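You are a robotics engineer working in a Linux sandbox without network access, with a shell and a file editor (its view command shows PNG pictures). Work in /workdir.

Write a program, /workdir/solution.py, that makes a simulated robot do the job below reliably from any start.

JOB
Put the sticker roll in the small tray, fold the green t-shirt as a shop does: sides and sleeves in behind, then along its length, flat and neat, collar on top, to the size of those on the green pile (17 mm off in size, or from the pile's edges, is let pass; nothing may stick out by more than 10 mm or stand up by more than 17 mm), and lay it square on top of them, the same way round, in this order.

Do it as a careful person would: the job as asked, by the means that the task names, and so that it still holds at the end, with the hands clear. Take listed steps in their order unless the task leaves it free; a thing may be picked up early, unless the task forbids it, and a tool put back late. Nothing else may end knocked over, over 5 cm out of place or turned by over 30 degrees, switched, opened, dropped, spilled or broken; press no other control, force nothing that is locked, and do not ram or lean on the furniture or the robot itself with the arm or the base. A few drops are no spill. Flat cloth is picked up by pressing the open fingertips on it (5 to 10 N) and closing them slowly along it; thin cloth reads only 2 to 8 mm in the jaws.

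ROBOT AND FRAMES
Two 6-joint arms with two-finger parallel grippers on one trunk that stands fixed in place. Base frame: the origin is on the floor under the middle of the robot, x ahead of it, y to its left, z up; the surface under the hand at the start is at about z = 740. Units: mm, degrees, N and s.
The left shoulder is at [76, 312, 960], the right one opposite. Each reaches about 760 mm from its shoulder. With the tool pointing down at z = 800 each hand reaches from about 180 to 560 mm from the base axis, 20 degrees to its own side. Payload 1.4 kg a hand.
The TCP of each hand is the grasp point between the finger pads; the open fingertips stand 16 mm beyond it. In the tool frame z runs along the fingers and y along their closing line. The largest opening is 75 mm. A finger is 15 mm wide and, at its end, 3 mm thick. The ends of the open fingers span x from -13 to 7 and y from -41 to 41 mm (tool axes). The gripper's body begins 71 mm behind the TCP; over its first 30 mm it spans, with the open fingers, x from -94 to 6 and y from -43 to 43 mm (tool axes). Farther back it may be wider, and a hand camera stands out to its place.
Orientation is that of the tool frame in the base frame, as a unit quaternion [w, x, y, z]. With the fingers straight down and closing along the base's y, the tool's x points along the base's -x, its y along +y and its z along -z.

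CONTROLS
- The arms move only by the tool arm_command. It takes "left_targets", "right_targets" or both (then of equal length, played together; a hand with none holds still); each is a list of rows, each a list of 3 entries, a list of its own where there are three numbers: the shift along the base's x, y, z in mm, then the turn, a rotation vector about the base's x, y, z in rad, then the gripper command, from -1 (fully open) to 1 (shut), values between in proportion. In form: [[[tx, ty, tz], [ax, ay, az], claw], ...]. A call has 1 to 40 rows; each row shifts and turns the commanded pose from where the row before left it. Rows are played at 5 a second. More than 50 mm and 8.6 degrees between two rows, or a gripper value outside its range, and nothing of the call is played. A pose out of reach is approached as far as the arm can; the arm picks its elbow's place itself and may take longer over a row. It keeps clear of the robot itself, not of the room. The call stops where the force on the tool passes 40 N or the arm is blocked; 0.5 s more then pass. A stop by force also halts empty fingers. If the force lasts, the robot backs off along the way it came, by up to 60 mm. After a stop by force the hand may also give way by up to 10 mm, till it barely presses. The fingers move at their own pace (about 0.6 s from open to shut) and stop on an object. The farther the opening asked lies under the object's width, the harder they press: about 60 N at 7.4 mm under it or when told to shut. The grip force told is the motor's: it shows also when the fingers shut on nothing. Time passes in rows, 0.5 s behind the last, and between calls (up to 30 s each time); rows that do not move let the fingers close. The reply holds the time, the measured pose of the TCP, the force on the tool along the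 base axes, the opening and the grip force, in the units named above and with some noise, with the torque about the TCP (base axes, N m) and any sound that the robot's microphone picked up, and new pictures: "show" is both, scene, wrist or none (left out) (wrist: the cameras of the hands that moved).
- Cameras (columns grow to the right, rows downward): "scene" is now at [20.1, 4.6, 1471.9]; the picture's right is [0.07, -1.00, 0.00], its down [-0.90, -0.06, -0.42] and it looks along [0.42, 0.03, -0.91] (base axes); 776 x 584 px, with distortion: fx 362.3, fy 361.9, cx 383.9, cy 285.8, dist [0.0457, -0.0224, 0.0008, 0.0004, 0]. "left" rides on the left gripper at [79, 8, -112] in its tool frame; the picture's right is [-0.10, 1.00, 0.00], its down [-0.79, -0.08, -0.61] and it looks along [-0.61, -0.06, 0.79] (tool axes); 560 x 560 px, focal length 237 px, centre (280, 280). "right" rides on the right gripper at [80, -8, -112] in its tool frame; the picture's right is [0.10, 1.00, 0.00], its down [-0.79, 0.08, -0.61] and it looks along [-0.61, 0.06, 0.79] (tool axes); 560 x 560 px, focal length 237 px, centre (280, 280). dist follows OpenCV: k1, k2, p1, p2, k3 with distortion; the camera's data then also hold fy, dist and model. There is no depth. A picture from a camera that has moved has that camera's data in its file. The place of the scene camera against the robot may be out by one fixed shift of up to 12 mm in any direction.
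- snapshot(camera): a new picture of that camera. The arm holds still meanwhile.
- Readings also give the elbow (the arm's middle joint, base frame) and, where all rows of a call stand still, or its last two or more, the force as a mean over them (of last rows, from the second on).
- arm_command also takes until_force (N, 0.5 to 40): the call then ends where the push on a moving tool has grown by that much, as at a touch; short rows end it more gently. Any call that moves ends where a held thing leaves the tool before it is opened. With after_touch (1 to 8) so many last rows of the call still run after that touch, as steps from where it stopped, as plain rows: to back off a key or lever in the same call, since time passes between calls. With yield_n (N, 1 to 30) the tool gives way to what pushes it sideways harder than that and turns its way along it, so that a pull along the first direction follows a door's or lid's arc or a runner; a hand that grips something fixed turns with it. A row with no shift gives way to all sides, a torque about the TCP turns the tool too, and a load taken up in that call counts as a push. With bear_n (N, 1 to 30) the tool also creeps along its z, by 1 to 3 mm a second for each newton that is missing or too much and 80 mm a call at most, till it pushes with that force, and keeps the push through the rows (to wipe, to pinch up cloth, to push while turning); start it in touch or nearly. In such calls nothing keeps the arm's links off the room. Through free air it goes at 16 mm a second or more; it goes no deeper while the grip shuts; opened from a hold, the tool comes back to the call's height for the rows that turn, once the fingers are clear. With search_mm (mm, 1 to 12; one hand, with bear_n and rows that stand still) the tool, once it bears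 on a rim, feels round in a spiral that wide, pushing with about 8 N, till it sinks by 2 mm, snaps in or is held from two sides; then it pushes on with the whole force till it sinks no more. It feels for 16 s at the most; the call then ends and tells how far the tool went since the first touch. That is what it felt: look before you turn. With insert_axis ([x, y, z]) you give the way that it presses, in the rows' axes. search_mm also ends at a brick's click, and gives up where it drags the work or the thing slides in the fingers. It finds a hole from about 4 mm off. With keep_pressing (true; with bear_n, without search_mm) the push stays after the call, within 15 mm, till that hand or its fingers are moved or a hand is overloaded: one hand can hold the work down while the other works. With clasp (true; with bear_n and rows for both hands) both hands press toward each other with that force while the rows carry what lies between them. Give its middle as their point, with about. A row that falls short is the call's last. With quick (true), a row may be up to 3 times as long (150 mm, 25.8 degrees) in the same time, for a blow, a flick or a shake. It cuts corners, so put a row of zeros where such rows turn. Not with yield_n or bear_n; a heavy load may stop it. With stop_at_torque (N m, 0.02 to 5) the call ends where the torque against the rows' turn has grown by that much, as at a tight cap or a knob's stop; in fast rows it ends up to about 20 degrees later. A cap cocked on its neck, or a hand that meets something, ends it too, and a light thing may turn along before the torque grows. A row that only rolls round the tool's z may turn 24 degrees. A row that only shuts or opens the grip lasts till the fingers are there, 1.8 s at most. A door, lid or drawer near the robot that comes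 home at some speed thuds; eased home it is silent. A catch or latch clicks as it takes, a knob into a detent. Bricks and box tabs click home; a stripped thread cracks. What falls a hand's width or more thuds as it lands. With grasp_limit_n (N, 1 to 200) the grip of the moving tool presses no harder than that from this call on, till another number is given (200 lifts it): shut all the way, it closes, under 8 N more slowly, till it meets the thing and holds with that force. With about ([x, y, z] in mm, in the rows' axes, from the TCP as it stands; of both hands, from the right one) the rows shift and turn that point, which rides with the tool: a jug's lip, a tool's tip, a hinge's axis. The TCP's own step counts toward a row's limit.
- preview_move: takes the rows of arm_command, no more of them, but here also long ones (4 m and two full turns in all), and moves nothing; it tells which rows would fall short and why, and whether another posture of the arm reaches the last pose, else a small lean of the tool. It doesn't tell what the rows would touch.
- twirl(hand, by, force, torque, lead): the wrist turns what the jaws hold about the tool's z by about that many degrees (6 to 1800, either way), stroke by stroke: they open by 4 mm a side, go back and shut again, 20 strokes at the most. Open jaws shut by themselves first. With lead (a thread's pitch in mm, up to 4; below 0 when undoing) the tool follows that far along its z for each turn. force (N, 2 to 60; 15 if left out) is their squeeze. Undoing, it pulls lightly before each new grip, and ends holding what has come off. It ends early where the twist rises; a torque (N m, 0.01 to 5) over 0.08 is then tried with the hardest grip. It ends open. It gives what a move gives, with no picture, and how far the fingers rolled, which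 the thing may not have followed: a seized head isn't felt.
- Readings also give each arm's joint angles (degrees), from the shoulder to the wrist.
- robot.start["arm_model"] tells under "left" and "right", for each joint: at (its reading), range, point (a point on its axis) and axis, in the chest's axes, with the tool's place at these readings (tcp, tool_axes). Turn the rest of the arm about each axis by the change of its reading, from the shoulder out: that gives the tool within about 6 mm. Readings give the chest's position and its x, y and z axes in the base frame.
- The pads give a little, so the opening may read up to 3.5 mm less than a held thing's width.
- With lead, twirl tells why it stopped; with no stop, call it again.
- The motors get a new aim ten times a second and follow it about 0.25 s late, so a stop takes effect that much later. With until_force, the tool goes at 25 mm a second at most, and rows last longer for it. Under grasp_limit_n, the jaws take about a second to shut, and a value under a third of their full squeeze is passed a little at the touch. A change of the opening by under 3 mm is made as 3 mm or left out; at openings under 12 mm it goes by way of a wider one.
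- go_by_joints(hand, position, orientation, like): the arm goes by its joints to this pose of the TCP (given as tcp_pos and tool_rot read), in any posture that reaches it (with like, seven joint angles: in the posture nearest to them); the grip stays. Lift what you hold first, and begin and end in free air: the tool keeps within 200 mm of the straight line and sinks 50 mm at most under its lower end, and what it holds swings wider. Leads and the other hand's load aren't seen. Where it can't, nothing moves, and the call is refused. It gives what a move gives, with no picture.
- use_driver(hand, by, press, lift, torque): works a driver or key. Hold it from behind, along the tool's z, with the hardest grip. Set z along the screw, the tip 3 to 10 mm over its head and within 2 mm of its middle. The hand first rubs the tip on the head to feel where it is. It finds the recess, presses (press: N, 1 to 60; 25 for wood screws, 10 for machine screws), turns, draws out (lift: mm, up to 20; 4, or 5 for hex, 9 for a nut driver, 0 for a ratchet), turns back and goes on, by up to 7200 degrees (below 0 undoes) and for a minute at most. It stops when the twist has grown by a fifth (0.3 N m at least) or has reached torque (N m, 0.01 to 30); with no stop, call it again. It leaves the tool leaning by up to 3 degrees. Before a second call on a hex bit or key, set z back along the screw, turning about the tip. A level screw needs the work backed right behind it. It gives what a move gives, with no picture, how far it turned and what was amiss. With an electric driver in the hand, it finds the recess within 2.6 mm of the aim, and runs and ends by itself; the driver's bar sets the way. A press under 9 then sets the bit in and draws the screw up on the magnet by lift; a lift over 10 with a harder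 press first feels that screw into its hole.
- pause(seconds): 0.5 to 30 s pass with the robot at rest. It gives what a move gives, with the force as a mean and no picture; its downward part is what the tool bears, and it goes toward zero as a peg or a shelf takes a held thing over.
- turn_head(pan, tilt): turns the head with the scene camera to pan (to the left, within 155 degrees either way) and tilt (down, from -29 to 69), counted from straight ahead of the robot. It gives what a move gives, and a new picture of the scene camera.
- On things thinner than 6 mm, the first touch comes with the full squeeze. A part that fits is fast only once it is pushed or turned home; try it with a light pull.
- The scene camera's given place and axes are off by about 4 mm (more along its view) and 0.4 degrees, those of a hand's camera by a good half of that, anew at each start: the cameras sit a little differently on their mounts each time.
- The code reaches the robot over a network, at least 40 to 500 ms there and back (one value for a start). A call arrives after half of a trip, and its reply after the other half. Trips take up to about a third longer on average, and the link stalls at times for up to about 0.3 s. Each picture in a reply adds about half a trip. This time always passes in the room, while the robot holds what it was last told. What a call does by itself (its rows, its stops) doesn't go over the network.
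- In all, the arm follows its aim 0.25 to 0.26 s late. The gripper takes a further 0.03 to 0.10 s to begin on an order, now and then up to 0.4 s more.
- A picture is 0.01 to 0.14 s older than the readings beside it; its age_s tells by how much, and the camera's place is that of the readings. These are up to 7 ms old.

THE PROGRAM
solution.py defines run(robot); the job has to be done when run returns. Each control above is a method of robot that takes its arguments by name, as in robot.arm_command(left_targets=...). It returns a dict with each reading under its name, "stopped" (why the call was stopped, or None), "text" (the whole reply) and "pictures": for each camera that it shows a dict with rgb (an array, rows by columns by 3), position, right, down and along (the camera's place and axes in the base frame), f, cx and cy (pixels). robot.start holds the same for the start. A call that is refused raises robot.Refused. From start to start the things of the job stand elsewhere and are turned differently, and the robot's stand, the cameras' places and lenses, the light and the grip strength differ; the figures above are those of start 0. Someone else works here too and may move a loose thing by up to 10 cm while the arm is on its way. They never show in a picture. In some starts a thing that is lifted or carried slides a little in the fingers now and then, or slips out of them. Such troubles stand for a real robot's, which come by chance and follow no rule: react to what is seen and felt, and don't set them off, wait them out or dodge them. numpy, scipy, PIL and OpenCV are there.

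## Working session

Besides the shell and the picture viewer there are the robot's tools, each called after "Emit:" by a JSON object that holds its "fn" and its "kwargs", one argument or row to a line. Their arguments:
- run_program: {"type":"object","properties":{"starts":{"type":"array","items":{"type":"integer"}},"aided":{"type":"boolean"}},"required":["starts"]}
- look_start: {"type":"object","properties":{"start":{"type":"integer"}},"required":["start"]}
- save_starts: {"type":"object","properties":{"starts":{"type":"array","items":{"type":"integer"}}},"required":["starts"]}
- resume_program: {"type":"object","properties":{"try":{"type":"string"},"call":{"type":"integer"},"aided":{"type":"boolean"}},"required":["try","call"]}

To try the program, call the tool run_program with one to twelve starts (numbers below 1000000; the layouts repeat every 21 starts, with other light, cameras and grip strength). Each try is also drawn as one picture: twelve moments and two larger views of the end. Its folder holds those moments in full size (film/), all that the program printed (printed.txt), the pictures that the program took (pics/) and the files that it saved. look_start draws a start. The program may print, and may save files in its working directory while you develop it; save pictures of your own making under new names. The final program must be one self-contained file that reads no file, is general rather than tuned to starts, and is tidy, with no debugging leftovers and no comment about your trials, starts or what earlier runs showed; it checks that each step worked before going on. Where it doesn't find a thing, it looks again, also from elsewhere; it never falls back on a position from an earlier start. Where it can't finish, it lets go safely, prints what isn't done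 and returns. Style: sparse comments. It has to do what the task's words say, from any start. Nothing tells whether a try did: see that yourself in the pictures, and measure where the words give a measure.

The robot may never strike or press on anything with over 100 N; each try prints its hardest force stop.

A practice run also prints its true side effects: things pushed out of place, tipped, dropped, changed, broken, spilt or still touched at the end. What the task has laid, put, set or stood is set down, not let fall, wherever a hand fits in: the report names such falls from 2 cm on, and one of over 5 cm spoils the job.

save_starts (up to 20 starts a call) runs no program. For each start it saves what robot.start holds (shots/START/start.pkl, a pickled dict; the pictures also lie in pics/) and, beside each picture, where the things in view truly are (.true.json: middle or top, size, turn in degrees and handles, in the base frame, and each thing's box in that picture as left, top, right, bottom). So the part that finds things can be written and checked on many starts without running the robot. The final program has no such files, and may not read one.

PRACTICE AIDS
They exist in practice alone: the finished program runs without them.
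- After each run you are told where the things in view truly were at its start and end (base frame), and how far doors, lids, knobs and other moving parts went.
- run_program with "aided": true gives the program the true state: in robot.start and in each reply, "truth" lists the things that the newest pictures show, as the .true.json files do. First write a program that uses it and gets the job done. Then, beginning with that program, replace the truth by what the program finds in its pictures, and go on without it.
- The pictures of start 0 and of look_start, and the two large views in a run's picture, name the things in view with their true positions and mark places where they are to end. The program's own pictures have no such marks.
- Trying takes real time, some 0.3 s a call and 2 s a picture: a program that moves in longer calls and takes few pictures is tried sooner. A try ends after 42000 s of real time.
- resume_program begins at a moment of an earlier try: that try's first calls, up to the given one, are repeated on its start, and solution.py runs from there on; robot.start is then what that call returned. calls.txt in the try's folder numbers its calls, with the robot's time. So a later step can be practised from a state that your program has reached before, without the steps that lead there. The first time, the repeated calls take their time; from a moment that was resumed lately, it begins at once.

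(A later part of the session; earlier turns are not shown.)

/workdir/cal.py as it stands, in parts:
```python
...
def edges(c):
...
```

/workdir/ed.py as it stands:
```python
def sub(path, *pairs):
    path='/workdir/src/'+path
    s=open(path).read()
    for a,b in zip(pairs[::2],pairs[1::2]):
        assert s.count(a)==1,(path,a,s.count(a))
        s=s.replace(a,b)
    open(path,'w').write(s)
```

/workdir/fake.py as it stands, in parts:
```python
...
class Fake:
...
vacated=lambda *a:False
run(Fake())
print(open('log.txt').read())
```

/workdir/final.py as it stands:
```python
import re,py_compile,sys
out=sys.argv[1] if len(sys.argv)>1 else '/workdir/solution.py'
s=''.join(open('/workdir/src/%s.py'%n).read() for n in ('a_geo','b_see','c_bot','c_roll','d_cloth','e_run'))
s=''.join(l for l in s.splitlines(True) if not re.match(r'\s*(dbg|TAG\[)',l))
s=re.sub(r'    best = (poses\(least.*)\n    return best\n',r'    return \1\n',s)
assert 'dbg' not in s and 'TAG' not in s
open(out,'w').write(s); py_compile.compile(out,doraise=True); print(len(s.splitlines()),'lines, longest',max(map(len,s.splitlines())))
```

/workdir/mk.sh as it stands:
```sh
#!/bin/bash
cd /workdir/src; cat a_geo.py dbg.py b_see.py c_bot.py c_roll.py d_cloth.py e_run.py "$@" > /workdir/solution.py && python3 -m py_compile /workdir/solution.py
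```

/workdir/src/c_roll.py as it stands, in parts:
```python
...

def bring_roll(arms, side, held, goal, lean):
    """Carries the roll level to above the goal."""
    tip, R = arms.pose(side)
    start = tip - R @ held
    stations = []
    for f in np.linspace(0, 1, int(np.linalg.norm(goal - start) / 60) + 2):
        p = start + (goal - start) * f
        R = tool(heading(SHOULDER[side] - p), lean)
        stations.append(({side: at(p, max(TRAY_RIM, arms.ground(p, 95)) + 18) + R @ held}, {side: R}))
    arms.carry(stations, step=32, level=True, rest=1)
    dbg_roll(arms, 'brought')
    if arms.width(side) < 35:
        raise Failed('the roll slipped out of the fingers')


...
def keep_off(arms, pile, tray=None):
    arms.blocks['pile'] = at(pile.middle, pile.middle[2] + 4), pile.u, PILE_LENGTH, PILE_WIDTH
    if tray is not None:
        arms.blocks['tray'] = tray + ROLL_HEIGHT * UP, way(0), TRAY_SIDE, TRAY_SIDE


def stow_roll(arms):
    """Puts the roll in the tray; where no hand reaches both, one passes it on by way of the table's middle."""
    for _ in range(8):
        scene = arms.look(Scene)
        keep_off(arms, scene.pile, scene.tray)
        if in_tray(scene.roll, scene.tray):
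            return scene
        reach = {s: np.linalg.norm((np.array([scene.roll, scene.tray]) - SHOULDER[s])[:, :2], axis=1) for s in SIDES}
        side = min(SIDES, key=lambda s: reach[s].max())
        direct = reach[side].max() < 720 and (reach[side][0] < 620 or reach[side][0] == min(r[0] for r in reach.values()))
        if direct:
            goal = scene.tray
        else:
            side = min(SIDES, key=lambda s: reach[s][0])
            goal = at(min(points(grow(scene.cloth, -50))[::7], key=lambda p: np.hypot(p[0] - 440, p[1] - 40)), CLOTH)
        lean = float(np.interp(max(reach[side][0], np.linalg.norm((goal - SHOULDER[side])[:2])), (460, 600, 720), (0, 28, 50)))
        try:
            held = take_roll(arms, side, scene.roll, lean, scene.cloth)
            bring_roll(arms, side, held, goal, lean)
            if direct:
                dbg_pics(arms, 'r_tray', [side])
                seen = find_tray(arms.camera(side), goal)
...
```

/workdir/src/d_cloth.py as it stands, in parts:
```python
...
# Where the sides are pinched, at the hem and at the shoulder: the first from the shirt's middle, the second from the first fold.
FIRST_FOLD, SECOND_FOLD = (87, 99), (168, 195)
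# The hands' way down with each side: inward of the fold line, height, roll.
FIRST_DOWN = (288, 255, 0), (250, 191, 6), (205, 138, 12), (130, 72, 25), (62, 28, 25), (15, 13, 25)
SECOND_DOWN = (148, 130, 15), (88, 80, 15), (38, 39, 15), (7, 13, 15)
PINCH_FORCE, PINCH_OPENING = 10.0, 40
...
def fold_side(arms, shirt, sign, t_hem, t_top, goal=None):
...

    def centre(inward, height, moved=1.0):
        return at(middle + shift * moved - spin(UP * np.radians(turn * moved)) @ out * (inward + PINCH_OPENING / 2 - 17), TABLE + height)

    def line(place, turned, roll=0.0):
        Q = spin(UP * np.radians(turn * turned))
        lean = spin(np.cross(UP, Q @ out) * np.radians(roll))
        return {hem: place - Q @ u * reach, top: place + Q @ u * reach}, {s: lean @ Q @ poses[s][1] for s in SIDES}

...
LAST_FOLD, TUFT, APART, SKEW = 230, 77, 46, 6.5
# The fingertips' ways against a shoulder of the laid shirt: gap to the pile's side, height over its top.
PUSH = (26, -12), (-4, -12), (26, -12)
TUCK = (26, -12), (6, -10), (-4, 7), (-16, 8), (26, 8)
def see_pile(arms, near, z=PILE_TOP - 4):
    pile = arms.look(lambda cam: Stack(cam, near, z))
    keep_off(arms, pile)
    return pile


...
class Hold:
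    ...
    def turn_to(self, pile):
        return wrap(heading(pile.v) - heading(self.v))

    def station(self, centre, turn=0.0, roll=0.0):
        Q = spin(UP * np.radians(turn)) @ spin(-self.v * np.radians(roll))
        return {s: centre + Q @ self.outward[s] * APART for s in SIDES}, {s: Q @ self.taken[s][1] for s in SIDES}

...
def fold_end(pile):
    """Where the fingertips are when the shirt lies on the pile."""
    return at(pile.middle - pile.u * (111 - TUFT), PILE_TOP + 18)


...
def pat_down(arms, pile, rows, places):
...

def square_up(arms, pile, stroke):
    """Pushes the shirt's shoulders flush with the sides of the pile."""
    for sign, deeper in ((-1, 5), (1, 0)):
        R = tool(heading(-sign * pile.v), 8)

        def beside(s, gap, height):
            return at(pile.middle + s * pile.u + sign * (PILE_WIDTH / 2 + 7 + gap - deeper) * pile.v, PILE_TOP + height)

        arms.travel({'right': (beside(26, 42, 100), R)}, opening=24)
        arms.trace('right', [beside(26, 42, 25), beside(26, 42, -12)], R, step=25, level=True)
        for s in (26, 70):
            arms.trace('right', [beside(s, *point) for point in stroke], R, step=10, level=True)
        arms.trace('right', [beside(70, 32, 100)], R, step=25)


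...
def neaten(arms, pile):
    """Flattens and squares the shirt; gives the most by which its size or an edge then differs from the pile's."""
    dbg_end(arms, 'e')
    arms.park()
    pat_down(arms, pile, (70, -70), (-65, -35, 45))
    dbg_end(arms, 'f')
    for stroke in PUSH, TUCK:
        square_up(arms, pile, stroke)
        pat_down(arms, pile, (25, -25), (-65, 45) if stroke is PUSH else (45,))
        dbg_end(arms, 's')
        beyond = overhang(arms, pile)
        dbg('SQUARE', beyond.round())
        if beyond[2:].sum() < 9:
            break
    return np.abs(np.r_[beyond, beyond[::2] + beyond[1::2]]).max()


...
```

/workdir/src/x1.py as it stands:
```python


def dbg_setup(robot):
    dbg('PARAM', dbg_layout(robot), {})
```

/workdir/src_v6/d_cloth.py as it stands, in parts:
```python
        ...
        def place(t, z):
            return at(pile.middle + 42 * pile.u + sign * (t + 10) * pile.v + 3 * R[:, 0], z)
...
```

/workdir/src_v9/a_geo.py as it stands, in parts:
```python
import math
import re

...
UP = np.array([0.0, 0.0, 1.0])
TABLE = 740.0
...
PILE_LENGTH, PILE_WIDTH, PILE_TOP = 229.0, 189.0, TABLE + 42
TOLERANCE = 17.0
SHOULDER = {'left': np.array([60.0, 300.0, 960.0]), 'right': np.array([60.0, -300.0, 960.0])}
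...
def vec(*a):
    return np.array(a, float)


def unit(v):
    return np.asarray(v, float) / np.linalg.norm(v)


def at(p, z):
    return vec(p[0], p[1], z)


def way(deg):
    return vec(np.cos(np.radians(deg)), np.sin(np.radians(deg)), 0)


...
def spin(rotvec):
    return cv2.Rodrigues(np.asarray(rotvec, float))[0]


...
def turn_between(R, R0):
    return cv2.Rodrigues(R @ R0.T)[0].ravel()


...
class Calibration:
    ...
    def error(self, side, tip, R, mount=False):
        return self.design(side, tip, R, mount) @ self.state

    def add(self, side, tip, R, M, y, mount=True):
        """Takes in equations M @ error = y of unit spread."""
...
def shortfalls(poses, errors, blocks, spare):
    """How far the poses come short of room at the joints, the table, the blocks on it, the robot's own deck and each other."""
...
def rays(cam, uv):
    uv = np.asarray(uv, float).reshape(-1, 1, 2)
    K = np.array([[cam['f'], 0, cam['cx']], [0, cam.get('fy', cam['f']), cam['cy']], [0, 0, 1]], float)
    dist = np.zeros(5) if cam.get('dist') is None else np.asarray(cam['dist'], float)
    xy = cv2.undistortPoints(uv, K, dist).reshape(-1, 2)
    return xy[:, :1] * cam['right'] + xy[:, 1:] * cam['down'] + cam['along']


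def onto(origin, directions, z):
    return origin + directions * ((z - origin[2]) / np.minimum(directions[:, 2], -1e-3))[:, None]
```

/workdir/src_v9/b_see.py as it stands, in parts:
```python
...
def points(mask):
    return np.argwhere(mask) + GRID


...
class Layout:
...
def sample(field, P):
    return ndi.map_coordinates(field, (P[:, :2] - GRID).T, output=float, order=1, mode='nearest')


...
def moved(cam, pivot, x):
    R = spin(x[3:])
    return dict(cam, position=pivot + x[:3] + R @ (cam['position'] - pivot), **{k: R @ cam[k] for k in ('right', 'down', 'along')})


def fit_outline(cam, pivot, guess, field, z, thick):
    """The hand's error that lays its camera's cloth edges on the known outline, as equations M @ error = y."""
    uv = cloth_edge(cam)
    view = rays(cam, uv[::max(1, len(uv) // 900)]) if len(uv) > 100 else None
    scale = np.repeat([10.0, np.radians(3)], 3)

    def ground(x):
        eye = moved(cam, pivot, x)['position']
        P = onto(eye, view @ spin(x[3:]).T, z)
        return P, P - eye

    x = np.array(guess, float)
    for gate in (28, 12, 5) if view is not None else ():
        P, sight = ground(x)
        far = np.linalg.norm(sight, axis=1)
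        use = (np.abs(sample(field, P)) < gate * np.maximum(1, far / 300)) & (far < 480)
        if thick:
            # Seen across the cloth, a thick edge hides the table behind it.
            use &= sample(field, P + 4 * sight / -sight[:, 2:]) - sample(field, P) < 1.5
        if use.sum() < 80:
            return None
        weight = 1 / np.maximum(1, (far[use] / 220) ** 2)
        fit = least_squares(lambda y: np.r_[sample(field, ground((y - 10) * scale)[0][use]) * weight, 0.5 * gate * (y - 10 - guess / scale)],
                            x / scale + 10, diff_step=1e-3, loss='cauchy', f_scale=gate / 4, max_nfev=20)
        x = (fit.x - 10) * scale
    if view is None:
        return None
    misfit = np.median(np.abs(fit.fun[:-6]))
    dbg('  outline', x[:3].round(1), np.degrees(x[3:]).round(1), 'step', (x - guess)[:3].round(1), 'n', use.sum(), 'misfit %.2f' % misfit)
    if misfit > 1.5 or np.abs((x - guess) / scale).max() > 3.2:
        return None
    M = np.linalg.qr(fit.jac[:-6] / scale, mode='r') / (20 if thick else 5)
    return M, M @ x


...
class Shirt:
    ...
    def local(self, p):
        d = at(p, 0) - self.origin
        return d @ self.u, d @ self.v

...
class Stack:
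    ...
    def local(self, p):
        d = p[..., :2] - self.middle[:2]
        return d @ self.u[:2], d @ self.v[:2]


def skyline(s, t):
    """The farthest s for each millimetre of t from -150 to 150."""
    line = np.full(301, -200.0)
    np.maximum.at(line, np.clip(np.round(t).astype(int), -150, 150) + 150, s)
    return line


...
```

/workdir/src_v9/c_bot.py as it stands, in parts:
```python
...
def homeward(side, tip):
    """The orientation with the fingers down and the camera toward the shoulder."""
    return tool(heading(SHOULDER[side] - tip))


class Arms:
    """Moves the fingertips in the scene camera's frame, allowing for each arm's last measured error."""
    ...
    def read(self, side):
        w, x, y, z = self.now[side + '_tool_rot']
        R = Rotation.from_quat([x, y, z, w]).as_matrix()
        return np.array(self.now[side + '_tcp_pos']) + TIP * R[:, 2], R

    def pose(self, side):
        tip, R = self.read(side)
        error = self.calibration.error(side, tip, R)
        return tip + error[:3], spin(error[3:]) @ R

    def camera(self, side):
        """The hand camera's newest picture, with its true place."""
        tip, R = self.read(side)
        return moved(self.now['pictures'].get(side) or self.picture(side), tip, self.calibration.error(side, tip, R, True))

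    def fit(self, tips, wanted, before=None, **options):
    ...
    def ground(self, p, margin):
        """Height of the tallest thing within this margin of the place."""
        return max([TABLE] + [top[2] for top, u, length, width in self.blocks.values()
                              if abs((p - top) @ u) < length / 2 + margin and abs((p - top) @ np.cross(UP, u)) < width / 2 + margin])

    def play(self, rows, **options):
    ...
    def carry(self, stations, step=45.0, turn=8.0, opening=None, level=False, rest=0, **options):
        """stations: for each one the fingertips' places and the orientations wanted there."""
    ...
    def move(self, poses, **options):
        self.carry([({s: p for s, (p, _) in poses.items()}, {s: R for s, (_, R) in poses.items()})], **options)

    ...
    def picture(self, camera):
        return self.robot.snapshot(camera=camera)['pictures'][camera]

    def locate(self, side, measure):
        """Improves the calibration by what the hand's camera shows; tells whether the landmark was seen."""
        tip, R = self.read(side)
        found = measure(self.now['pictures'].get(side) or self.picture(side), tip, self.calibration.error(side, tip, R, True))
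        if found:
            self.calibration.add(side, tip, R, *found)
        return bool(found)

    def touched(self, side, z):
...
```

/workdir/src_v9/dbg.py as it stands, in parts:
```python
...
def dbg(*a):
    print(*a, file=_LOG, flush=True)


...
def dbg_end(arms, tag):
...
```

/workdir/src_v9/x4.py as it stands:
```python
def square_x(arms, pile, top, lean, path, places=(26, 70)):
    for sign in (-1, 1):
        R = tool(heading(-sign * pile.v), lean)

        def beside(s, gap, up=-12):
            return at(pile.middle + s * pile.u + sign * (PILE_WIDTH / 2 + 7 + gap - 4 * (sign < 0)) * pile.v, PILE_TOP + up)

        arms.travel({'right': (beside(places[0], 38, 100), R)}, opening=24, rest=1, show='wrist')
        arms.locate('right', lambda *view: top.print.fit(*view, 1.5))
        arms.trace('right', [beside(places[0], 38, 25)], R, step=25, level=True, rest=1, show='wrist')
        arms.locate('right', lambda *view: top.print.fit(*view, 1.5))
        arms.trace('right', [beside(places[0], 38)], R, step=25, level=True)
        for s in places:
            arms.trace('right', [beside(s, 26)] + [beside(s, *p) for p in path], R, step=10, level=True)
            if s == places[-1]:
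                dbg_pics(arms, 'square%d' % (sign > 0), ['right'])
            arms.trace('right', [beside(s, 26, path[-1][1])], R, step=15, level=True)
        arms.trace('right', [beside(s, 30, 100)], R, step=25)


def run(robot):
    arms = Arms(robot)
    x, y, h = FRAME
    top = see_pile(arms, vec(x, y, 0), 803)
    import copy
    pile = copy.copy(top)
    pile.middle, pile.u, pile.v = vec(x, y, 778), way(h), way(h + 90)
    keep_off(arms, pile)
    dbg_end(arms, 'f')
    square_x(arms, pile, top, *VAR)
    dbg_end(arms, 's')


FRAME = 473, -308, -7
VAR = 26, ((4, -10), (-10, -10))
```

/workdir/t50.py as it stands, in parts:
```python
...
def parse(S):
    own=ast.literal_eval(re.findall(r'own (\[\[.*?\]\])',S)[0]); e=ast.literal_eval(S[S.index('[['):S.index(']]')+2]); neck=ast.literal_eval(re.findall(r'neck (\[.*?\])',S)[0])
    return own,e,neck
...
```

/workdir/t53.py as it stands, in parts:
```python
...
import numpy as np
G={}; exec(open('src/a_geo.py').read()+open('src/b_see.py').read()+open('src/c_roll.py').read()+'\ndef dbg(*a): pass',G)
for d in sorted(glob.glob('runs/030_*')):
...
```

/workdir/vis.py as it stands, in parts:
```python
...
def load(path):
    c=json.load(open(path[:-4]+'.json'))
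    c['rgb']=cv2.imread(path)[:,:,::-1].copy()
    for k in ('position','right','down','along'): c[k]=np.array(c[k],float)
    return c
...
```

View /workdir/pics/m3.png

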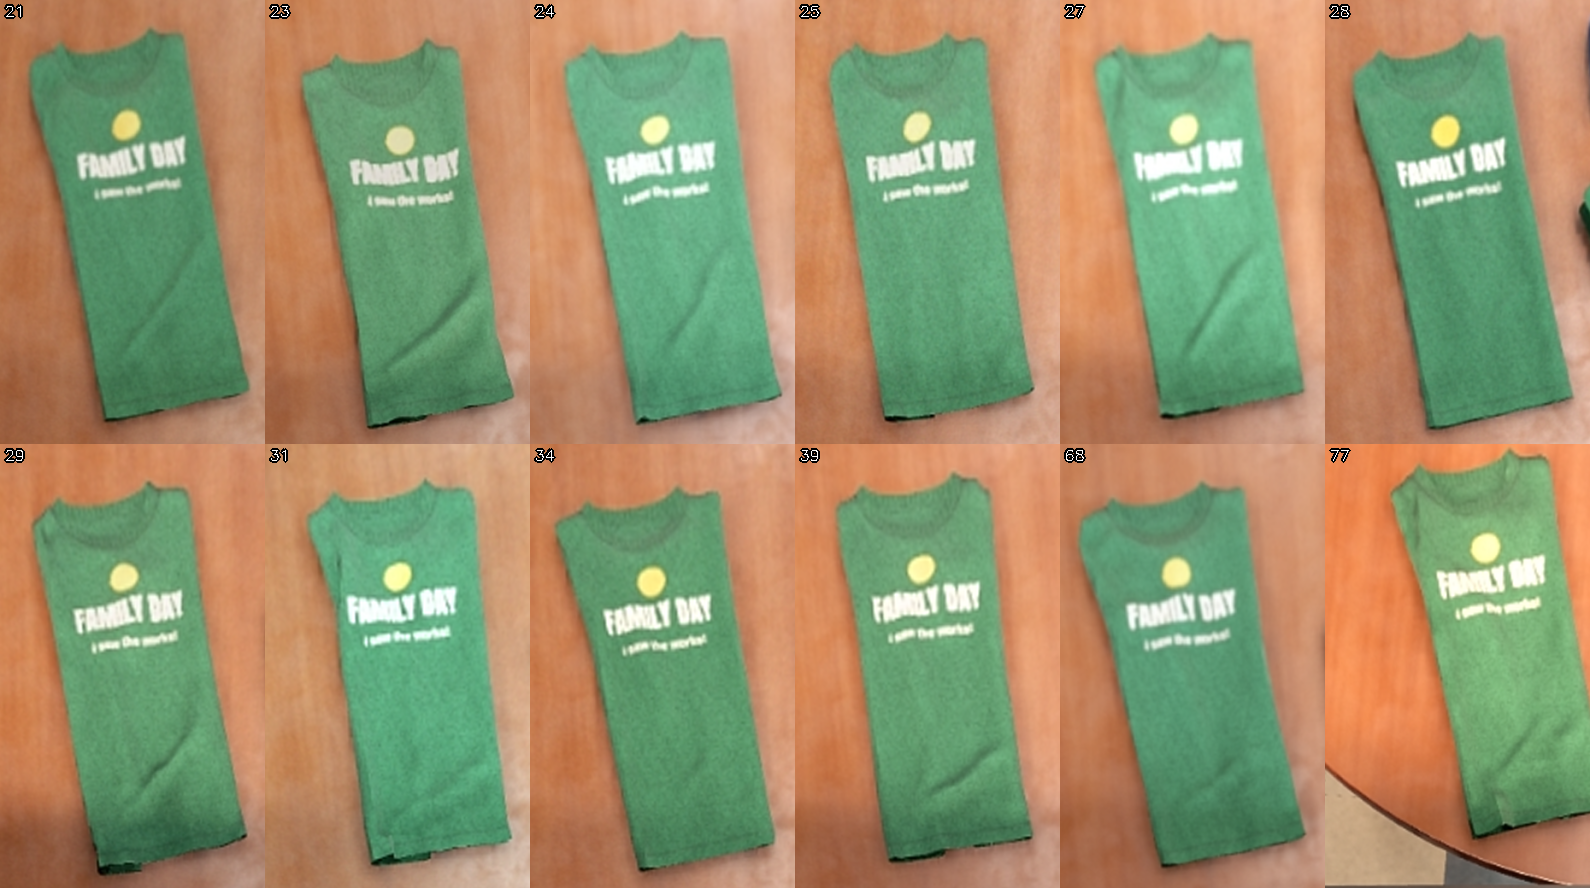

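```bash
cd /workdir; for k in 29 23; do grep -n "FRAME" runs/039_start$k/log.txt; grep -B3 "END top" runs/039_start$k/log.txt | grep -E "^ t|END" | cut -c1-60 | head -4; grep -n snapshot runs/039_start$k/calls.txt | tail -12 | cut -c1-80; done
```

```text
165:FRAME 445.78712125451244 -248.89417338978146 1.7667507340269122
 t317.4 w4650 n18 L [225, 526, 926] F[-3, -3, -2] w46.2 R [2
END top 814.0 [[-104, -108], [-113, 75], [95, -92], [81, 103
 t363.3 w5115 n14 R [227, -522, 927] F[-1, 1, 0] w59.6 [('r'
END top 813.0 [[-107, -108], [-116, 74], [94, -91], [74, 105
116:116 187.4 s snapshot
181:181 318.0 s snapshot
212:212 363.8 s snapshot
255:255 432.5 s snapshot
256:256 433.2 s snapshot
291:291 493.9 s snapshot
292:292 494.7 s snapshot
293:293 495.6 s snapshot
300:300 507.7 s snapshot
305:305 515.8 s snapshot
306:306 516.7 s snapshot
307:307 517.4 s snapshot
167:FRAME 411.5698640148279 -270.6793975391143 6.490872850951511
 t229.6 w3319 n18 L [225, 524, 923] F[0, -2, -1] w45.6 R [22
END top 813.0 [[-117, -67], [-95, 95], [85, -99], [98, 90]] 
 t266.0 w3926 n15 R [228, -526, 930] F[-3, 3, -1] w60.0 [('r
END top 811.0 [[-120, -66], [-98, 95], [78, -100], [95, 92]]
118:118 145.0 s snapshot
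175:175 229.7 s snapshot
206:206 266.2 s snapshot
249:249 321.8 s snapshot
250:250 322.0 s snapshot
285:285 371.8 s snapshot
286:286 372.0 s snapshot
287:287 372.5 s snapshot
294:294 382.7 s snapshot
299:299 388.7 s snapshot
300:300 389.2 s snapshot
301:301 389.4 s snapshot
```

```bash
cd /workdir; python3 - <<'EOF'
from ed import sub
sub('d_cloth.py','(87, 99), (168, 195)','(90, 99), (174, 195)',
'def square_up(arms, pile, stroke):','def square_up(arms, pile, stroke, places):',
"shirt's shoulders flush with the sides of the pile","shirt's sides flush with those of the pile",
"(beside(26, 42, 100), R)","(beside(places[0], 42, 100), R)",
"[beside(26, 42, 25), beside(26, 42, -12)]","[beside(places[0], 42, 25), beside(places[0], 42, -12)]",
"for s in (26, 70):","for s in places:",
"[beside(70, 32, 100)]","[beside(places[-1], 32, 100)]",
'''    for stroke in PUSH, TUCK:
        square_up(arms, pile, stroke)
        pat_down(arms, pile, (25, -25), (-65, 45) if stroke is PUSH else (45,))
''','''    for stroke, pushes, pats in (PUSH, (-85, 26, 70), (-65, 45)), (TUCK, (26, 70), (45,)):
        square_up(arms, pile, stroke, pushes)
        pat_down(arms, pile, (25, -25), pats)
''',"against a shoulder of the laid shirt","against a side of the laid shirt")
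open('src/x4.py','w').write('''

def run(robot):
    arms = Arms(robot)
    x, y, h = (445.8, -248.9, 1.8) if robot.start['time_s'] > 300 else (411.6, -270.7, 6.5)
    top = see_pile(arms, vec(x, y, 0), 803)
    import copy
    pile = copy.copy(top)
    pile.middle, pile.u, pile.v = vec(x, y, 778), way(h), way(h + 90)
    keep_off(arms, pile)
    dbg('FRAME', x, y, h)
    dbg_end(arms, 'f')
    square_up(arms, pile, PUSH, (-85,))
    dbg_end(arms, 's')
    square_up(arms, pile, ((26, -12), (6, -10), (-2, 7), (-10, 8), (26, 8)), (-85,))
    dbg_end(arms, 'm')
''')
EOF
./mk.sh x4.py
```

```text
(no output)
```

Emit:
{"fn": "resume_program", "kwargs": {
  "try": "039_start29",
  "call": 211,
  "aided": true
}}

```text
start 29: the program ran to its end; ended at 435 s after 41 calls; force stops 0; side effects: none; picture: runs/040_start29/film.png
truly, at the start (base frame, mm): sticker roll middle [394.0, 363.0, 754.0], turned -121.0 degrees; prize dish top [657.0, -303.0, 744.0], turned -180.0 degrees; green t-shirt middle [455.0, 59.0, 742.0], its own corners (two of the hem, then the upper outer ends) [[603.0, 303.0, 742.0], [271.0, 277.0, 742.0], [212.0, -75.0, 743.0], [715.0, -36.0, 743.0]], the middle of its top edge [470.0, -143.0, 742.0], 100% lying open; folded green t-shirt middle [450.0, -291.0, 771.0], turned -91.0 degrees; folded green t-shirt middle [448.0, -290.0, 750.0], turned -94.0 degrees
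truly, at the end (base frame, mm): sticker roll middle [660.0, -300.0, 758.0], turned 148.0 degrees; prize dish top [657.0, -303.0, 744.0], turned -180.0 degrees; green t-shirt middle [433.0, -257.0, 794.0], its own corners (two of the hem, then the upper outer ends) [[528.0, -184.0, 786.0], [515.0, -277.0, 798.0], [488.0, -218.0, 798.0], [489.0, -289.0, 803.0]], the middle of its top edge [540.0, -240.0, 783.0], 28% lying open; folded green t-shirt middle [447.0, -252.0, 771.0], turned -89.0 degrees; folded green t-shirt middle [447.0, -251.0, 750.0], turned -90.0 degrees
```

Emit:
{"fn": "resume_program", "kwargs": {
  "try": "039_start23",
  "call": 205,
  "aided": true
}}

```text
start 23: the program ran to its end; ended at 321 s after 41 calls; force stops 0; side effects: prize pile was pushed out of place; picture: runs/041_start23/film.png
truly, at the start (base frame, mm): sticker roll middle [323.0, 312.0, 754.0], turned 46.0 degrees; prize dish top [631.0, -318.0, 744.0], turned -166.0 degrees; green t-shirt middle [405.0, 5.0, 742.0], its own corners (two of the hem, then the upper outer ends) [[525.0, 264.0, 742.0], [198.0, 202.0, 742.0], [179.0, -155.0, 743.0], [675.0, -60.0, 743.0]], the middle of its top edge [443.0, -194.0, 742.0], 100% lying open; folded green t-shirt middle [423.0, -343.0, 771.0], turned -85.0 degrees; folded green t-shirt middle [421.0, -342.0, 750.0], turned -88.0 degrees; small tray middle [631.0, -318.0, 751.0], turned -166.0 degrees
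truly, at the end (base frame, mm): sticker roll middle [634.0, -319.0, 758.0], turned -33.0 degrees; prize dish top [631.0, -318.0, 744.0], turned -166.0 degrees; green t-shirt middle [405.0, -267.0, 793.0], its own corners (two of the hem, then the upper outer ends) [[495.0, -238.0, 795.0], [498.0, -299.0, 791.0], [454.0, -202.0, 796.0], [465.0, -308.0, 797.0]], the middle of its top edge [515.0, -270.0, 783.0], 27% lying open; folded green t-shirt middle [416.0, -268.0, 771.0], turned -84.0 degrees; folded green t-shirt middle [412.0, -266.0, 750.0], turned -86.0 degrees
```

```bash
cd /workdir; grep -h "END" runs/040_*/log.txt runs/041_*/log.txt | cut -c1-220
```

```text
END top 813.0 [[-107, -108], [-116, 74], [94, -91], [74, 105]] own [[82, 66], [67, -26], [41, 33], [42, -37]] neck [92, 10] centre [-14, -6] f pile [447, -253] 2
END top 813.0 [[-113, -92], [-116, 75], [95, -92], [75, 106]] own [[82, 68], [68, -26], [42, 33], [42, -37]] neck [93, 10] centre [-14, -5] s pile [447, -252] 1
END top 812.0 [[-115, -93], [-116, 75], [95, -92], [75, 106]] own [[82, 67], [68, -26], [42, 33], [41, -38]] neck [93, 10] centre [-14, -5] m pile [447, -252] 1
END top 811.0 [[-120, -66], [-98, 95], [78, -100], [95, 92]] own [[83, 20], [78, -40], [46, 62], [45, -45]] neck [98, -13] centre [-10, 3] f pile [412, -266] 4
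END top 811.0 [[-119, -66], [-99, 93], [78, -99], [94, 92]] own [[82, 21], [79, -39], [46, 62], [45, -45]] neck [98, -13] centre [-10, 2] s pile [416, -269] 7
END top 811.0 [[-120, -67], [-100, 91], [78, -100], [93, 93]] own [[82, 22], [78, -39], [45, 62], [45, -45]] neck [98, -12] centre [-11, 2] m pile [416, -268] 6
```

```bash
cd /workdir; for f in $(grep -l "slipped" runs/03[69]_*/printed.txt); do d=$(dirname $f); echo $d; grep -m2 -A0 "left the tool" $d/log.txt | cut -c1-150; grep "^ROLL" $d/log.txt | awk '{printf "%s %s %s; ", $2,$3,$4}'; echo; done; python3 final.py /tmp/final.py; awk 'length>140 {print FILENAME": "FNR": "length}' /tmp/final.py | wc -l;  awk 'length>130' /tmp/final.py | wc -l; awk 'length>120' /tmp/final.py | wc -l
```

```text
runs/036_start63
 t19.8 w107 n15 L [484, 175, 784] F[-2, 1, 0] w30.7 [('l', 165, 5, 0)] stopped in row 9 (left hand): the held thing left the tool; the commanded pose 
left [542. 334.; left [545. 331.; left [508. 218.; left [509. 216.; right [435. 38.; right [435. 37.; 
runs/036_start79
 t24.9 w70 n13 L [439, 114, 789] F[3, -2, 0] w27.7 [('l', 155, 0, -1)] stopped in row 10 (left hand): the held thing left the tool; the commanded pose
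--
 t89.1 w277 n17 R [504, -54, 792] F[2, 1, -1] w31.9 [('r', -150, 24, 0)] stopped in row 7 (right hand): the held thing left the tool; the commanded po
left [451. 328.; left [451. 327.; left [451. 191.; left [451. 189.; right [439. 42.; right [439. 43.; right [476. 16.; right [477. 15.; 
runs/036_start80
 t49.4 w160 n17 R [460, -42, 784] F[-1, -2, 0] w11.7 [('r', -147, 16, 0)] stopped in row 5 (right hand): the held thing left the tool; the commanded p
left [499. 356.; left [502. 357.; right [430. 31.; right [431. 31.; right [436. 29.; right [436. 29.; 
runs/039_start25
 t15.8 w37 n15 L [426, 321, 789] F[-1, 0, 0] w26.3 [('l', -176, 0, 0)] stopped in row 4 (left hand): the held thing left the tool; the commanded pose 
--
 t169.8 w1586 n8 L [455, 48, 749] F[-1, 1, 11] w9.6 R [451, -57, 745] F[-1, -1, 13] w10.4 [('l', 90, 48, 1), ('r', -88, 24, -1)] stopped in row 7 (rig
left [428. 377.; left [426. 375.; left [421. 373.; left [419. 372.; right [447. 46.; right [450. 45.; 
runs/039_start28
 t44.2 w221 n15 R [546, -85, 808] F[-1, -1, 0] w33.1 [('r', -155, 27, 0)] stopped in row 9 (right hand): the held thing left the tool; the commanded p
left [448. 455.; left [393. 432.; left [368. 420.; left [368. 419.; right [440. 40.; right [439. 41.; right [505. -55.; right [505. -57.; 
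runs/039_start39
 t51.3 w215 n19 R [565, -169, 811] F[0, 0, 0] w39.4 [('r', -165, 26, 0)] stopped in row 12 (right hand): the held thing left the tool; the commanded p
left [404. 349.; left [402. 350.; right [450. 50.; right [449. 52.; right [ 545.; right [ 545.; 
1338 lines, longest 180
5
16
45
```

```bash
cd /workdir; python3 - <<'EOF'
from ed import sub
sub('c_roll.py','''def bring_roll(arms, side, held, goal, lean):
    """Carries the roll level to above the goal."""
    tip, R = arms.pose(side)
    start = tip - R @ held
    stations = []
    for f in np.linspace(0, 1, int(np.linalg.norm(goal - start) / 60) + 2):
        p = start + (goal - start) * f
        R =''','''def bring_roll(arms, side, held, route, lean):
    """Carries the roll level over the places of the route."""
    tip, R = arms.pose(side)
    places, stations = [tip - R @ held], []
    for goal in route:
        places += list(np.linspace(places[-1], goal, int(np.linalg.norm(goal - places[-1]) / 60) + 2)[1:])
    for p in places:
        R =''',
'''        if direct:
            goal = scene.tray
        else:
''','''        past_pile, detour = at(scene.pile.middle + 174 * scene.pile.u + 154 * scene.pile.v, TABLE), []
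        if direct:
            goal = scene.tray
            if np.linalg.norm(past_pile - goal) < np.linalg.norm(scene.roll - goal) - 60:
                detour = [past_pile]
        else:
''',
'''            bring_roll(arms, side, held, goal, lean)
            if direct''','''            bring_roll(arms, side, held, detour + [goal], lean)
            if direct''',
'''                    bring_roll(arms, side, held, goal, lean)''','''                    bring_roll(arms, side, held, [goal], lean)''')
EOF
python3 final.py /tmp/final.py; cd src; awk 'length>125 && !/^ *dbg/ {print FILENAME":"FNR": "$0}' a_geo.py b_see.py c_bot.py c_roll.py d_cloth.py e_run.py; cd ..; python3 - <<'EOF'
import pickle,numpy as np
L=pickle.load(open('layouts.pkl','rb'))
for k in (L if isinstance(L,dict) else range(len(L))):
    if k in (0,14): print(L[k])
EOF
```

```text
1341 lines, longest 180
a_geo.py:96:     balls = [wrist + 42 * x + 165 * z, wrist + 30 * x + 122 * z, wrist + 22 * x + 82 * z, wrist - 22 * x + 82 * z, wrist + 38 * z,
a_geo.py:97:              wrist, wrist + 61 * o + 5 * f, wrist + 55 * o - 40 * f, knuckle, *(knuckle + d * back for d in (60, 120, 180, 240)),
a_geo.py:153:     """How far the poses come short of room at the joints, the table, the blocks on it, the robot's own deck and each other."""
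a_geo.py:184:         return np.concatenate(off + [0.3 * (x - 100), 8 * shortfalls(p, errors, blocks, spare), [1000 * level * p[s][1][2, 1] for s in sides]])
b_see.py:38:     return cv2.fillConvexPoly(np.zeros(mask.shape, np.uint8), cv2.convexHull(cv2.findNonZero(mask.astype(np.uint8))), 1).astype(bool)
b_see.py:122:     bare = table & (colours.light > 0.6 * np.median(colours.light[table])) & (colours.hue < 0.7 * np.median(colours.hue[table]))
b_see.py:151:     return dict(cam, position=pivot + x[:3] + R @ (cam['position'] - pivot), **{k: R @ cam[k] for k in ('right', 'down', 'along')})
b_see.py:176:         fit = least_squares(lambda y: np.r_[sample(field, ground((y - 10) * scale)[0][use]) * weight, 0.5 * gate * (y - 10 - guess / scale)],
b_see.py:349:     under = skyline(*pile.local(onto(cam['position'], np.insert(points(pile.whole), 2, pile.middle[2], 1) - cam['position'], layout.z)))
b_see.py:356:         return np.minimum(np.abs(np.maximum(own + s - np.arange(-70, 71) * t / 200, under[span]) - seen[span]), 10).mean() + ((s - end) / 25) ** 2 + ((t - 1.4 * spot[1]) / 30) ** 2
c_bot.py:13:     """The angles by which friction keeps the joints behind their command after a move, and what that makes at the fingertips."""
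c_bot.py:63:                               if abs((p - top) @ u) < length / 2 + margin and abs((p - top) @ np.cross(UP, u)) < width / 2 + margin])
c_bot.py:145:             legs[s] = tip0, tip, turn_between(homeward(s, tip0).T @ R0, np.eye(3)), turn_between(homeward(s, tip).T @ R, np.eye(3))
c_bot.py:146:         n = int(max(max(np.linalg.norm(b - a) / 88, np.degrees(np.linalg.norm(q - p)) / 22) for a, b, p, q in legs.values())) + 1
c_bot.py:171:         found = measure(self.now['pictures'].get(side) or self.picture(side), tip, self.calibration.error(side, tip, R, True))
c_bot.py:189:             self.move({s: (at(tip + 40 * unit(at(SHOULDER[s] - tip, 0)) * (tip[0] > 420), max(tip[2], 880)), R) for s, (tip, R) in now.items()})
c_roll.py:138:         lean = float(np.interp(max(reach[side][0], np.linalg.norm((goal - SHOULDER[side])[:2])), (460, 600, 720), (0, 28, 50)))
d_cloth.py:5: # Where the sides are pinched, at the hem and at the shoulder: the first from the shirt's middle, the second from the first fold.
d_cloth.py:22:     """Sets the open fingertips down, closes them and lifts a little; the finger that stands toward `gather` stays in its place."""
d_cloth.py:45:     """Takes the cloth with both hands, steering by their cameras; `least` is the thickness of its front and back together."""
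d_cloth.py:88:         return at(middle + shift * moved - spin(UP * np.radians(turn * moved)) @ out * (inward + PINCH_OPENING / 2 - 17), TABLE + height)
d_cloth.py:100:         arms.carry([line(centre(inward, height), 1) for inward, height in ((65, 75), (105, 120), (150, 167), (190, 175))], step=25, rest=3)
d_cloth.py:103:     arms.carry([line(centre(inward, height), 1, roll) for inward, height, roll in (FIRST_DOWN if goal else SECOND_DOWN)], step=20)
d_cloth.py:145: # The last fold: its distance from the collar's end, the length of cloth within the jaws, half the hands' distance, their line's skew.
d_cloth.py:182:         gap = min(-strip.half - strip.local(middle + pile.v * PILE_WIDTH / 2 + pile.u * k * PILE_LENGTH / 2)[1] for k in (-1, 1))
d_cloth.py:241:     high, low = (hold.station(fold_end(pile) + height * UP, hold.turn_to(pile), roll) for height, roll in ((110, 18), (45, 35)))
d_cloth.py:253:     """Lifts the strip by its middle and lays both halves down on the pile, the collar's on top; does it over till it lies square."""
d_cloth.py:256:     arms.carry([hold.station(hold.middle + 60 * UP), hold.station(hold.middle + 140 * UP), hold.station(high)], step=24, show='scene')
d_cloth.py:265:     arms.carry([hold.station(high + (far - high) * f, turn * f, 32 * f) for f in (0.25, 0.5, 0.75, 1)], step=22, turn=6, rest=3)
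e_run.py:44:         print('Done.' if off <= TOLERANCE else f'Not done in full: the shirt lies on the pile, but seems {off:.0f} mm off its size or edges.')
{'pile': array([ 395., -293.,    0.]), 'h': 2.0, 'shirt': [449.0, 51.0, 742.0], 'hs': -90.0660089333687, 'roll': [529.0, 326.0, 754.0], 'tray': [611.0, -279.0, 751.0], 'tyaw': 167.0}
{'pile': array([ 446., -491.,    0.]), 'h': -6.0, 'shirt': [487.0, -137.0, 742.0], 'hs': -91.78166750079467, 'roll': [501.0, 201.0, 754.0], 'tray': None, 'tyaw': None}
```

```bash
cd /workdir; ./mk.sh x1.py; python3 fake.py 1 | sed 's/ w[0-9]* n/ n/' > /tmp/before.txt; python3 t52.py 039 > /tmp/before2.txt; cat > /tmp/e.py <<'EOF'
import sys; sys.path.insert(0,'/workdir')
from ed import sub
sub('a_geo.py','import math\n','''"""Puts the sticker roll in the tray, folds the green t-shirt and lays it on the green pile. Units: mm, degrees, N."""
import math
''',
'''    balls = [wrist + 42 * x + 165 * z, wrist + 30 * x + 122 * z, wrist + 22 * x + 82 * z, wrist - 22 * x + 82 * z, wrist + 38 * z,
             wrist, wrist + 61 * o + 5 * f, wrist + 55 * o - 40 * f, knuckle, *(knuckle + d * back for d in (60, 120, 180, 240)),
             wrist + 123 * x + 54 * z]
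''','''    balls = [*(wrist + a * x + b * z for a, b in ((42, 165), (30, 122), (22, 82), (-22, 82), (0, 38), (0, 0))),
             wrist + 61 * o + 5 * f, wrist + 55 * o - 40 * f,
             *(knuckle + d * back for d in (0, 60, 120, 180, 240)),
             wrist + 123 * x + 54 * z]
''',
'''How far the poses come short of room at the joints, the table, the blocks on it, the robot's own deck and each other.''',
'''The room that the poses lack at the joints, the table, the blocks on it, the robot's deck and each other.''',
'''        return np.concatenate(off + [0.3 * (x - 100), 8 * shortfalls(p, errors, blocks, spare), [1000 * level * p[s][1][2, 1] for s in sides]])
''','''        tilt = [1000 * level * p[s][1][2, 1] for s in sides]
        return np.concatenate(off + [0.3 * (x - 100), 8 * shortfalls(p, errors, blocks, spare), tilt])
''')
sub('b_see.py','''    return cv2.fillConvexPoly(np.zeros(mask.shape, np.uint8), cv2.convexHull(cv2.findNonZero(mask.astype(np.uint8))), 1).astype(bool)
''','''    corners = cv2.convexHull(cv2.findNonZero(mask.astype(np.uint8)))
    return cv2.fillConvexPoly(np.zeros(mask.shape, np.uint8), corners, 1).astype(bool)
''',
'''    bare = table & (colours.light > 0.6 * np.median(colours.light[table])) & (colours.hue < 0.7 * np.median(colours.hue[table]))
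''','''    bare = table & (colours.light > 0.6 * np.median(colours.light[table]))
    bare &= colours.hue < 0.7 * np.median(colours.hue[table])
''',
'''    return dict(cam, position=pivot + x[:3] + R @ (cam['position'] - pivot), **{k: R @ cam[k] for k in ('right', 'down', 'along')})
''','''    axes = {k: R @ cam[k] for k in ('right', 'down', 'along')}
    return dict(cam, position=pivot + x[:3] + R @ (cam['position'] - pivot), **axes)
''',
'''        fit = least_squares(lambda y: np.r_[sample(field, ground((y - 10) * scale)[0][use]) * weight, 0.5 * gate * (y - 10 - guess / scale)],
''','''        fit = least_squares(lambda y: np.r_[sample(field, ground((y - 10) * scale)[0][use]) * weight,
                                            0.5 * gate * (y - 10 - guess / scale)],
''',
'''    view = rays(cam, uv[::max(1, len(uv) // 900)]) if len(uv) > 100 else None
''','''    if len(uv) <= 100:
        return None
    view = rays(cam, uv[::max(1, len(uv) // 900)])
''',' if view is not None else ():',':','''    if view is None:
        return None
''','',
'''    under = skyline(*pile.local(onto(cam['position'], np.insert(points(pile.whole), 2, pile.middle[2], 1) - cam['position'], layout.z)))
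''','''    sights = np.insert(points(pile.whole), 2, pile.middle[2], 1) - cam['position']
    under = skyline(*pile.local(onto(cam['position'], sights, layout.z)))
''',
'''        return np.minimum(np.abs(np.maximum(own + s - np.arange(-70, 71) * t / 200, under[span]) - seen[span]), 10).mean() + ((s - end) / 25) ** 2 + ((t - 1.4 * spot[1]) / 30) ** 2
''','''        apart = np.abs(np.maximum(own + s - np.arange(-70, 71) * t / 200, under[span]) - seen[span])
        return np.minimum(apart, 10).mean() + ((s - end) / 25) ** 2 + ((t - 1.4 * spot[1]) / 30) ** 2
''')
sub('c_bot.py','The angles by which friction keeps the joints behind their command after a move, and what that makes at the fingertips.',
'How far friction keeps the joints, and so the fingertips, behind their command after a move.',
'''        return max([TABLE] + [top[2] for top, u, length, width in self.blocks.values()
                              if abs((p - top) @ u) < length / 2 + margin and abs((p - top) @ np.cross(UP, u)) < width / 2 + margin])
''','''        tops = [top[2] for top, u, length, width in self.blocks.values()
                if abs((p - top) @ u) < length / 2 + margin and abs((p - top) @ np.cross(UP, u)) < width / 2 + margin]
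        return max(tops, default=TABLE)
''',
'''            legs[s] = tip0, tip, turn_between(homeward(s, tip0).T @ R0, np.eye(3)), turn_between(homeward(s, tip).T @ R, np.eye(3))
        n = int(max(max(np.linalg.norm(b - a) / 88, np.degrees(np.linalg.norm(q - p)) / 22) for a, b, p, q in legs.values())) + 1
''','''            legs[s] = tip0, tip, *(turn_between(homeward(s, p).T @ Q, np.eye(3)) for p, Q in ((tip0, R0), (tip, R)))
        n = int(max(max(np.linalg.norm(b - a) / 88, np.degrees(np.linalg.norm(q - p)) / 22)
                    for a, b, p, q in legs.values())) + 1
''',
'''        """Improves the calibration by what the hand's camera shows; tells whether the landmark was seen."""
        tip, R = self.read(side)
        found = measure(self.now['pictures'].get(side) or self.picture(side), tip, self.calibration.error(side, tip, R, True))
        if found:
            self.calibration.add(side, tip, R, *found)
        return bool(found)
''','''        """Improves the calibration by what the hand's camera shows."""
        found = measure(*self.view(side))
        if found:
            self.calibration.add(side, *self.read(side), *found)
''',
'''    def camera(self, side):
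        """The hand camera's newest picture, with its true place."""
        tip, R = self.read(side)
        return moved(self.now['pictures'].get(side) or self.picture(side), tip, self.calibration.error(side, tip, R, True))
''','''    def view(self, side):
        """The hand camera's newest picture, the fingertips' place as read, and the error about that place."""
        tip, R = self.read(side)
        return self.now['pictures'].get(side) or self.picture(side), tip, self.calibration.error(side, tip, R, True)

    def camera(self, side):
        return moved(*self.view(side))
''',
'''            self.move({s: (at(tip + 40 * unit(at(SHOULDER[s] - tip, 0)) * (tip[0] > 420), max(tip[2], 880)), R) for s, (tip, R) in now.items()})
''','''            self.move({s: (at(tip + 40 * unit(at(SHOULDER[s] - tip, 0)) * (tip[0] > 420), max(tip[2], 880)), R)
                       for s, (tip, R) in now.items()})
''')
sub('c_roll.py','''        lean = float(np.interp(max(reach[side][0], np.linalg.norm((goal - SHOULDER[side])[:2])), (460, 600, 720), (0, 28, 50)))
''','''        farthest = max(reach[side][0], np.linalg.norm((goal - SHOULDER[side])[:2]))
        lean = float(np.interp(farthest, (460, 600, 720), (0, 28, 50)))
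''')
sub('d_cloth.py',"# Where the sides are pinched, at the hem and at the shoulder: the first from the shirt's middle, the second from the first fold.",
"# Where the sides are pinched at hem and shoulder: the first from the shirt's middle, the second from the first fold.",
"closes them and lifts a little; the finger that stands toward `gather` stays in its place.","closes them and lifts a little; the finger toward `gather` keeps its place.",
"`least` is the thickness of its front and back together.","`least` is the thickness of front and back.",
'''    def centre(inward, height, moved=1.0):
        return at(middle + shift * moved - spin(UP * np.radians(turn * moved)) @ out * (inward + PINCH_OPENING / 2 - 17), TABLE + height)
''','''    def centre(inward, height, share=1.0):
        outward = spin(UP * np.radians(turn * share)) @ out
        return at(middle + shift * share - outward * (inward + PINCH_OPENING / 2 - 17), TABLE + height)
''',
'''        arms.carry([line(centre(inward, height), 1) for inward, height in ((65, 75), (105, 120), (150, 167), (190, 175))], step=25, rest=3)
''','''        up = [line(centre(inward, height), 1) for inward, height in ((65, 75), (105, 120), (150, 167), (190, 175))]
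        arms.carry(up, step=25, rest=3)
''',
'''    arms.carry([line(centre(inward, height), 1, roll) for inward, height, roll in (FIRST_DOWN if goal else SECOND_DOWN)], step=20)
''','''    down = [line(centre(inward, height), 1, roll) for inward, height, roll in (FIRST_DOWN if goal else SECOND_DOWN)]
    arms.carry(down, step=20)
''',
"# The last fold: its distance from the collar's end, the length of cloth within the jaws, half the hands' distance, their line's skew.",
"# The last fold: its distance from the collar, the cloth within the jaws, half the hands' distance, their line's skew.",
'''        gap = min(-strip.half - strip.local(middle + pile.v * PILE_WIDTH / 2 + pile.u * k * PILE_LENGTH / 2)[1] for k in (-1, 1))
''','''        corners = [middle + pile.v * PILE_WIDTH / 2 + pile.u * k * PILE_LENGTH / 2 for k in (-1, 1)]
        gap = min(-strip.half - strip.local(corner)[1] for corner in corners)
''',
'''    high, low = (hold.station(fold_end(pile) + height * UP, hold.turn_to(pile), roll) for height, roll in ((110, 18), (45, 35)))
''','''    high, low = (hold.station(fold_end(pile) + height * UP, hold.turn_to(pile), roll)
                 for height, roll in ((110, 18), (45, 35)))
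''',
"Lifts the strip by its middle and lays both halves down on the pile, the collar's on top; does it over till it lies square.",
"Lifts the strip by its middle and lays both halves on the pile, the collar's on top, again till it lies square.",
'''    arms.carry([hold.station(hold.middle + 60 * UP), hold.station(hold.middle + 140 * UP), hold.station(high)], step=24, show='scene')
''','''    arms.carry([hold.station(p) for p in (hold.middle + 60 * UP, hold.middle + 140 * UP, high)], step=24, show='scene')
''',
'''    arms.carry([hold.station(high + (far - high) * f, turn * f, 32 * f) for f in (0.25, 0.5, 0.75, 1)], step=22, turn=6, rest=3)
''','''    across = [hold.station(high + (far - high) * f, turn * f, 32 * f) for f in (0.25, 0.5, 0.75, 1)]
    arms.carry(across, step=22, turn=6, rest=3)
''')
sub('e_run.py','''        print('Done.' if off <= TOLERANCE else f'Not done in full: the shirt lies on the pile, but seems {off:.0f} mm off its size or edges.')
''','''        if off <= TOLERANCE:
            print('Done.')
        else:
            print(f'Not done in full: the shirt lies on the pile, but seems {off:.0f} mm off its size or edges.')
''')
EOF
python3 /tmp/e.py && ./mk.sh x1.py && python3 fake.py 1 | sed 's/ w[0-9]* n/ n/' > /tmp/after.txt; diff /tmp/before.txt /tmp/after.txt | head -8 | cut -c1-200; python3 t52.py 039 | diff - /tmp/before2.txt | head; python3 final.py /tmp/final.py; python3 -m pyflakes /tmp/final.py 2>&1 | head; python3 --version
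cat > /tmp/rt.py <<'EOF'
import sys,re
src=open('/workdir/fake.py').read().replace("run(Fake())","")
src=src[:src.index("print(open('log.txt')")]
sys.path.insert(0,'/workdir'); exec(src)
R=Fake(); arms=Arms(R); real=Scene(R.r['pictures']['scene'])
state={'roll':real.roll}
class Scene:
    def __init__(s,cam): s.__dict__.update(real.__dict__); s.roll=state['roll']
find_roll=lambda cam,near=None: state['roll']
find_tray=lambda cam,near=None: real.tray+vec(7,5,0)
Arms.width=lambda s,side:50
_set=set_roll
def set_roll(arms,side,held,goal): _set(arms,side,held,goal); state['roll']=at(goal,TABLE)
stow_roll(arms)
print('\n'.join(l[:70] for l in open('log.txt').read().split('\n') if 'miss' not in l and 'RT' not in l))
EOF
python3 /tmp/rt.py 14 | tail -18
```

```text
1364 lines, longest 125
python3.13: No module named pyflakes
Python 3.13.15Traceback (most recent call last):
  File "/tmp/rt.py", line 5, in <module>
    R=Fake(); arms=Arms(R); real=Scene(R.r['pictures']['scene'])
  File "<string>", line 14, in __init__
  File "/workdir/vis.py", line 3, in load
    c=json.load(open(path[:-4]+'.json'))
                ~~~~^^^^^^^^^^^^^^^^^^^
FileNotFoundError: [Errno 2] No such file or directory: '/workdir/runs/015_start14/map0.json'
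```

```bash
cd /workdir; ls -d runs/015_*; python3 /tmp/rt.py 5 | tail -16; python3 - <<'EOF'
import ast,re
s=open('/tmp/final.py').read(); t=ast.parse(s)
names=set()
for n in ast.walk(t):
    if isinstance(n,(ast.FunctionDef,ast.ClassDef)): names.add(n.name)
    if isinstance(n,ast.Name) and isinstance(n.ctx,ast.Store): names.add(n.id)
    if isinstance(n,ast.Attribute) and isinstance(n.ctx,ast.Store): names.add(n.attr)
    if isinstance(n,ast.arg): names.add(n.arg)
print('unused',[n for n in names if len(re.findall(r'\b'+n+r'\b',s))<2])
EOF
grep -n "until_force" /tmp/final.py
```

```text
runs/015_start0
runs/015_start1
runs/015_start10
runs/015_start12
runs/015_start13
runs/015_start2
runs/015_start3
runs/015_start4
runs/015_start5
runs/015_start6
runs/015_start7
runs/015_start8
 t27.4 w1 n15 R [440, 41, 870] F[0, 0, 0] w75.0 [('r', -138, 29, 0)]  
ROLL right [440.  41. 740.] 0
 t28.8 w1 n3 R [441, 42, 801] F[0, 0, 0] w75.0 [('r', -138, 30, 0)]  
ROLL right [440.  41. 740.] 0
 t30.0 w1 n2 R [441, 42, 783] F[0, 0, 0] w75.0 [('r', -138, 30, 0)]  
 t31.6 w1 n4 R [441, 42, 751] F[0, 0, 0] w75.0 [('r', -138, 30, 0)]  
 t32.6 w1 n1 R [441, 42, 751] F[0, 0, 0] w4.0 [('r', -138, 30, 0)]  
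 t37.2 w1 n19 R [670, -332, 801] F[0, 0, 0] w4.0 [('r', 177, 31, 0)]  
TRAY [ 668. -332.  744.] [ 675. -326.  744.]
 t38.6 w1 n3 R [675, -328, 801] F[0, 0, 0] w4.0 [('r', 177, 32, 0)]  
 t40.6 w1 n6 R [675, -328, 752] F[0, 0, 0] w4.0 [('r', 177, 32, 0)]  
 t41.6 w1 n1 R [675, -328, 752] F[0, 0, 0] w70.0 [('r', 177, 32, 0)]  
 t43.0 w1 n3 R [675, -328, 822] F[0, 0, 0] w70.0 [('r', 177, 33, 0)]  
 t44.2 w1 n2 R [635, -326, 880] F[0, 0, 0] w70.0 [('r', 177, 33, 0)]  
 t47.4 w1 n12 R [230, -520, 930] F[0, 0, 0] w70.0 [('r', 171, 0, 0)]  

unused ['run']
714:            if done >= ends[-1] or 'until_force' in options:
```

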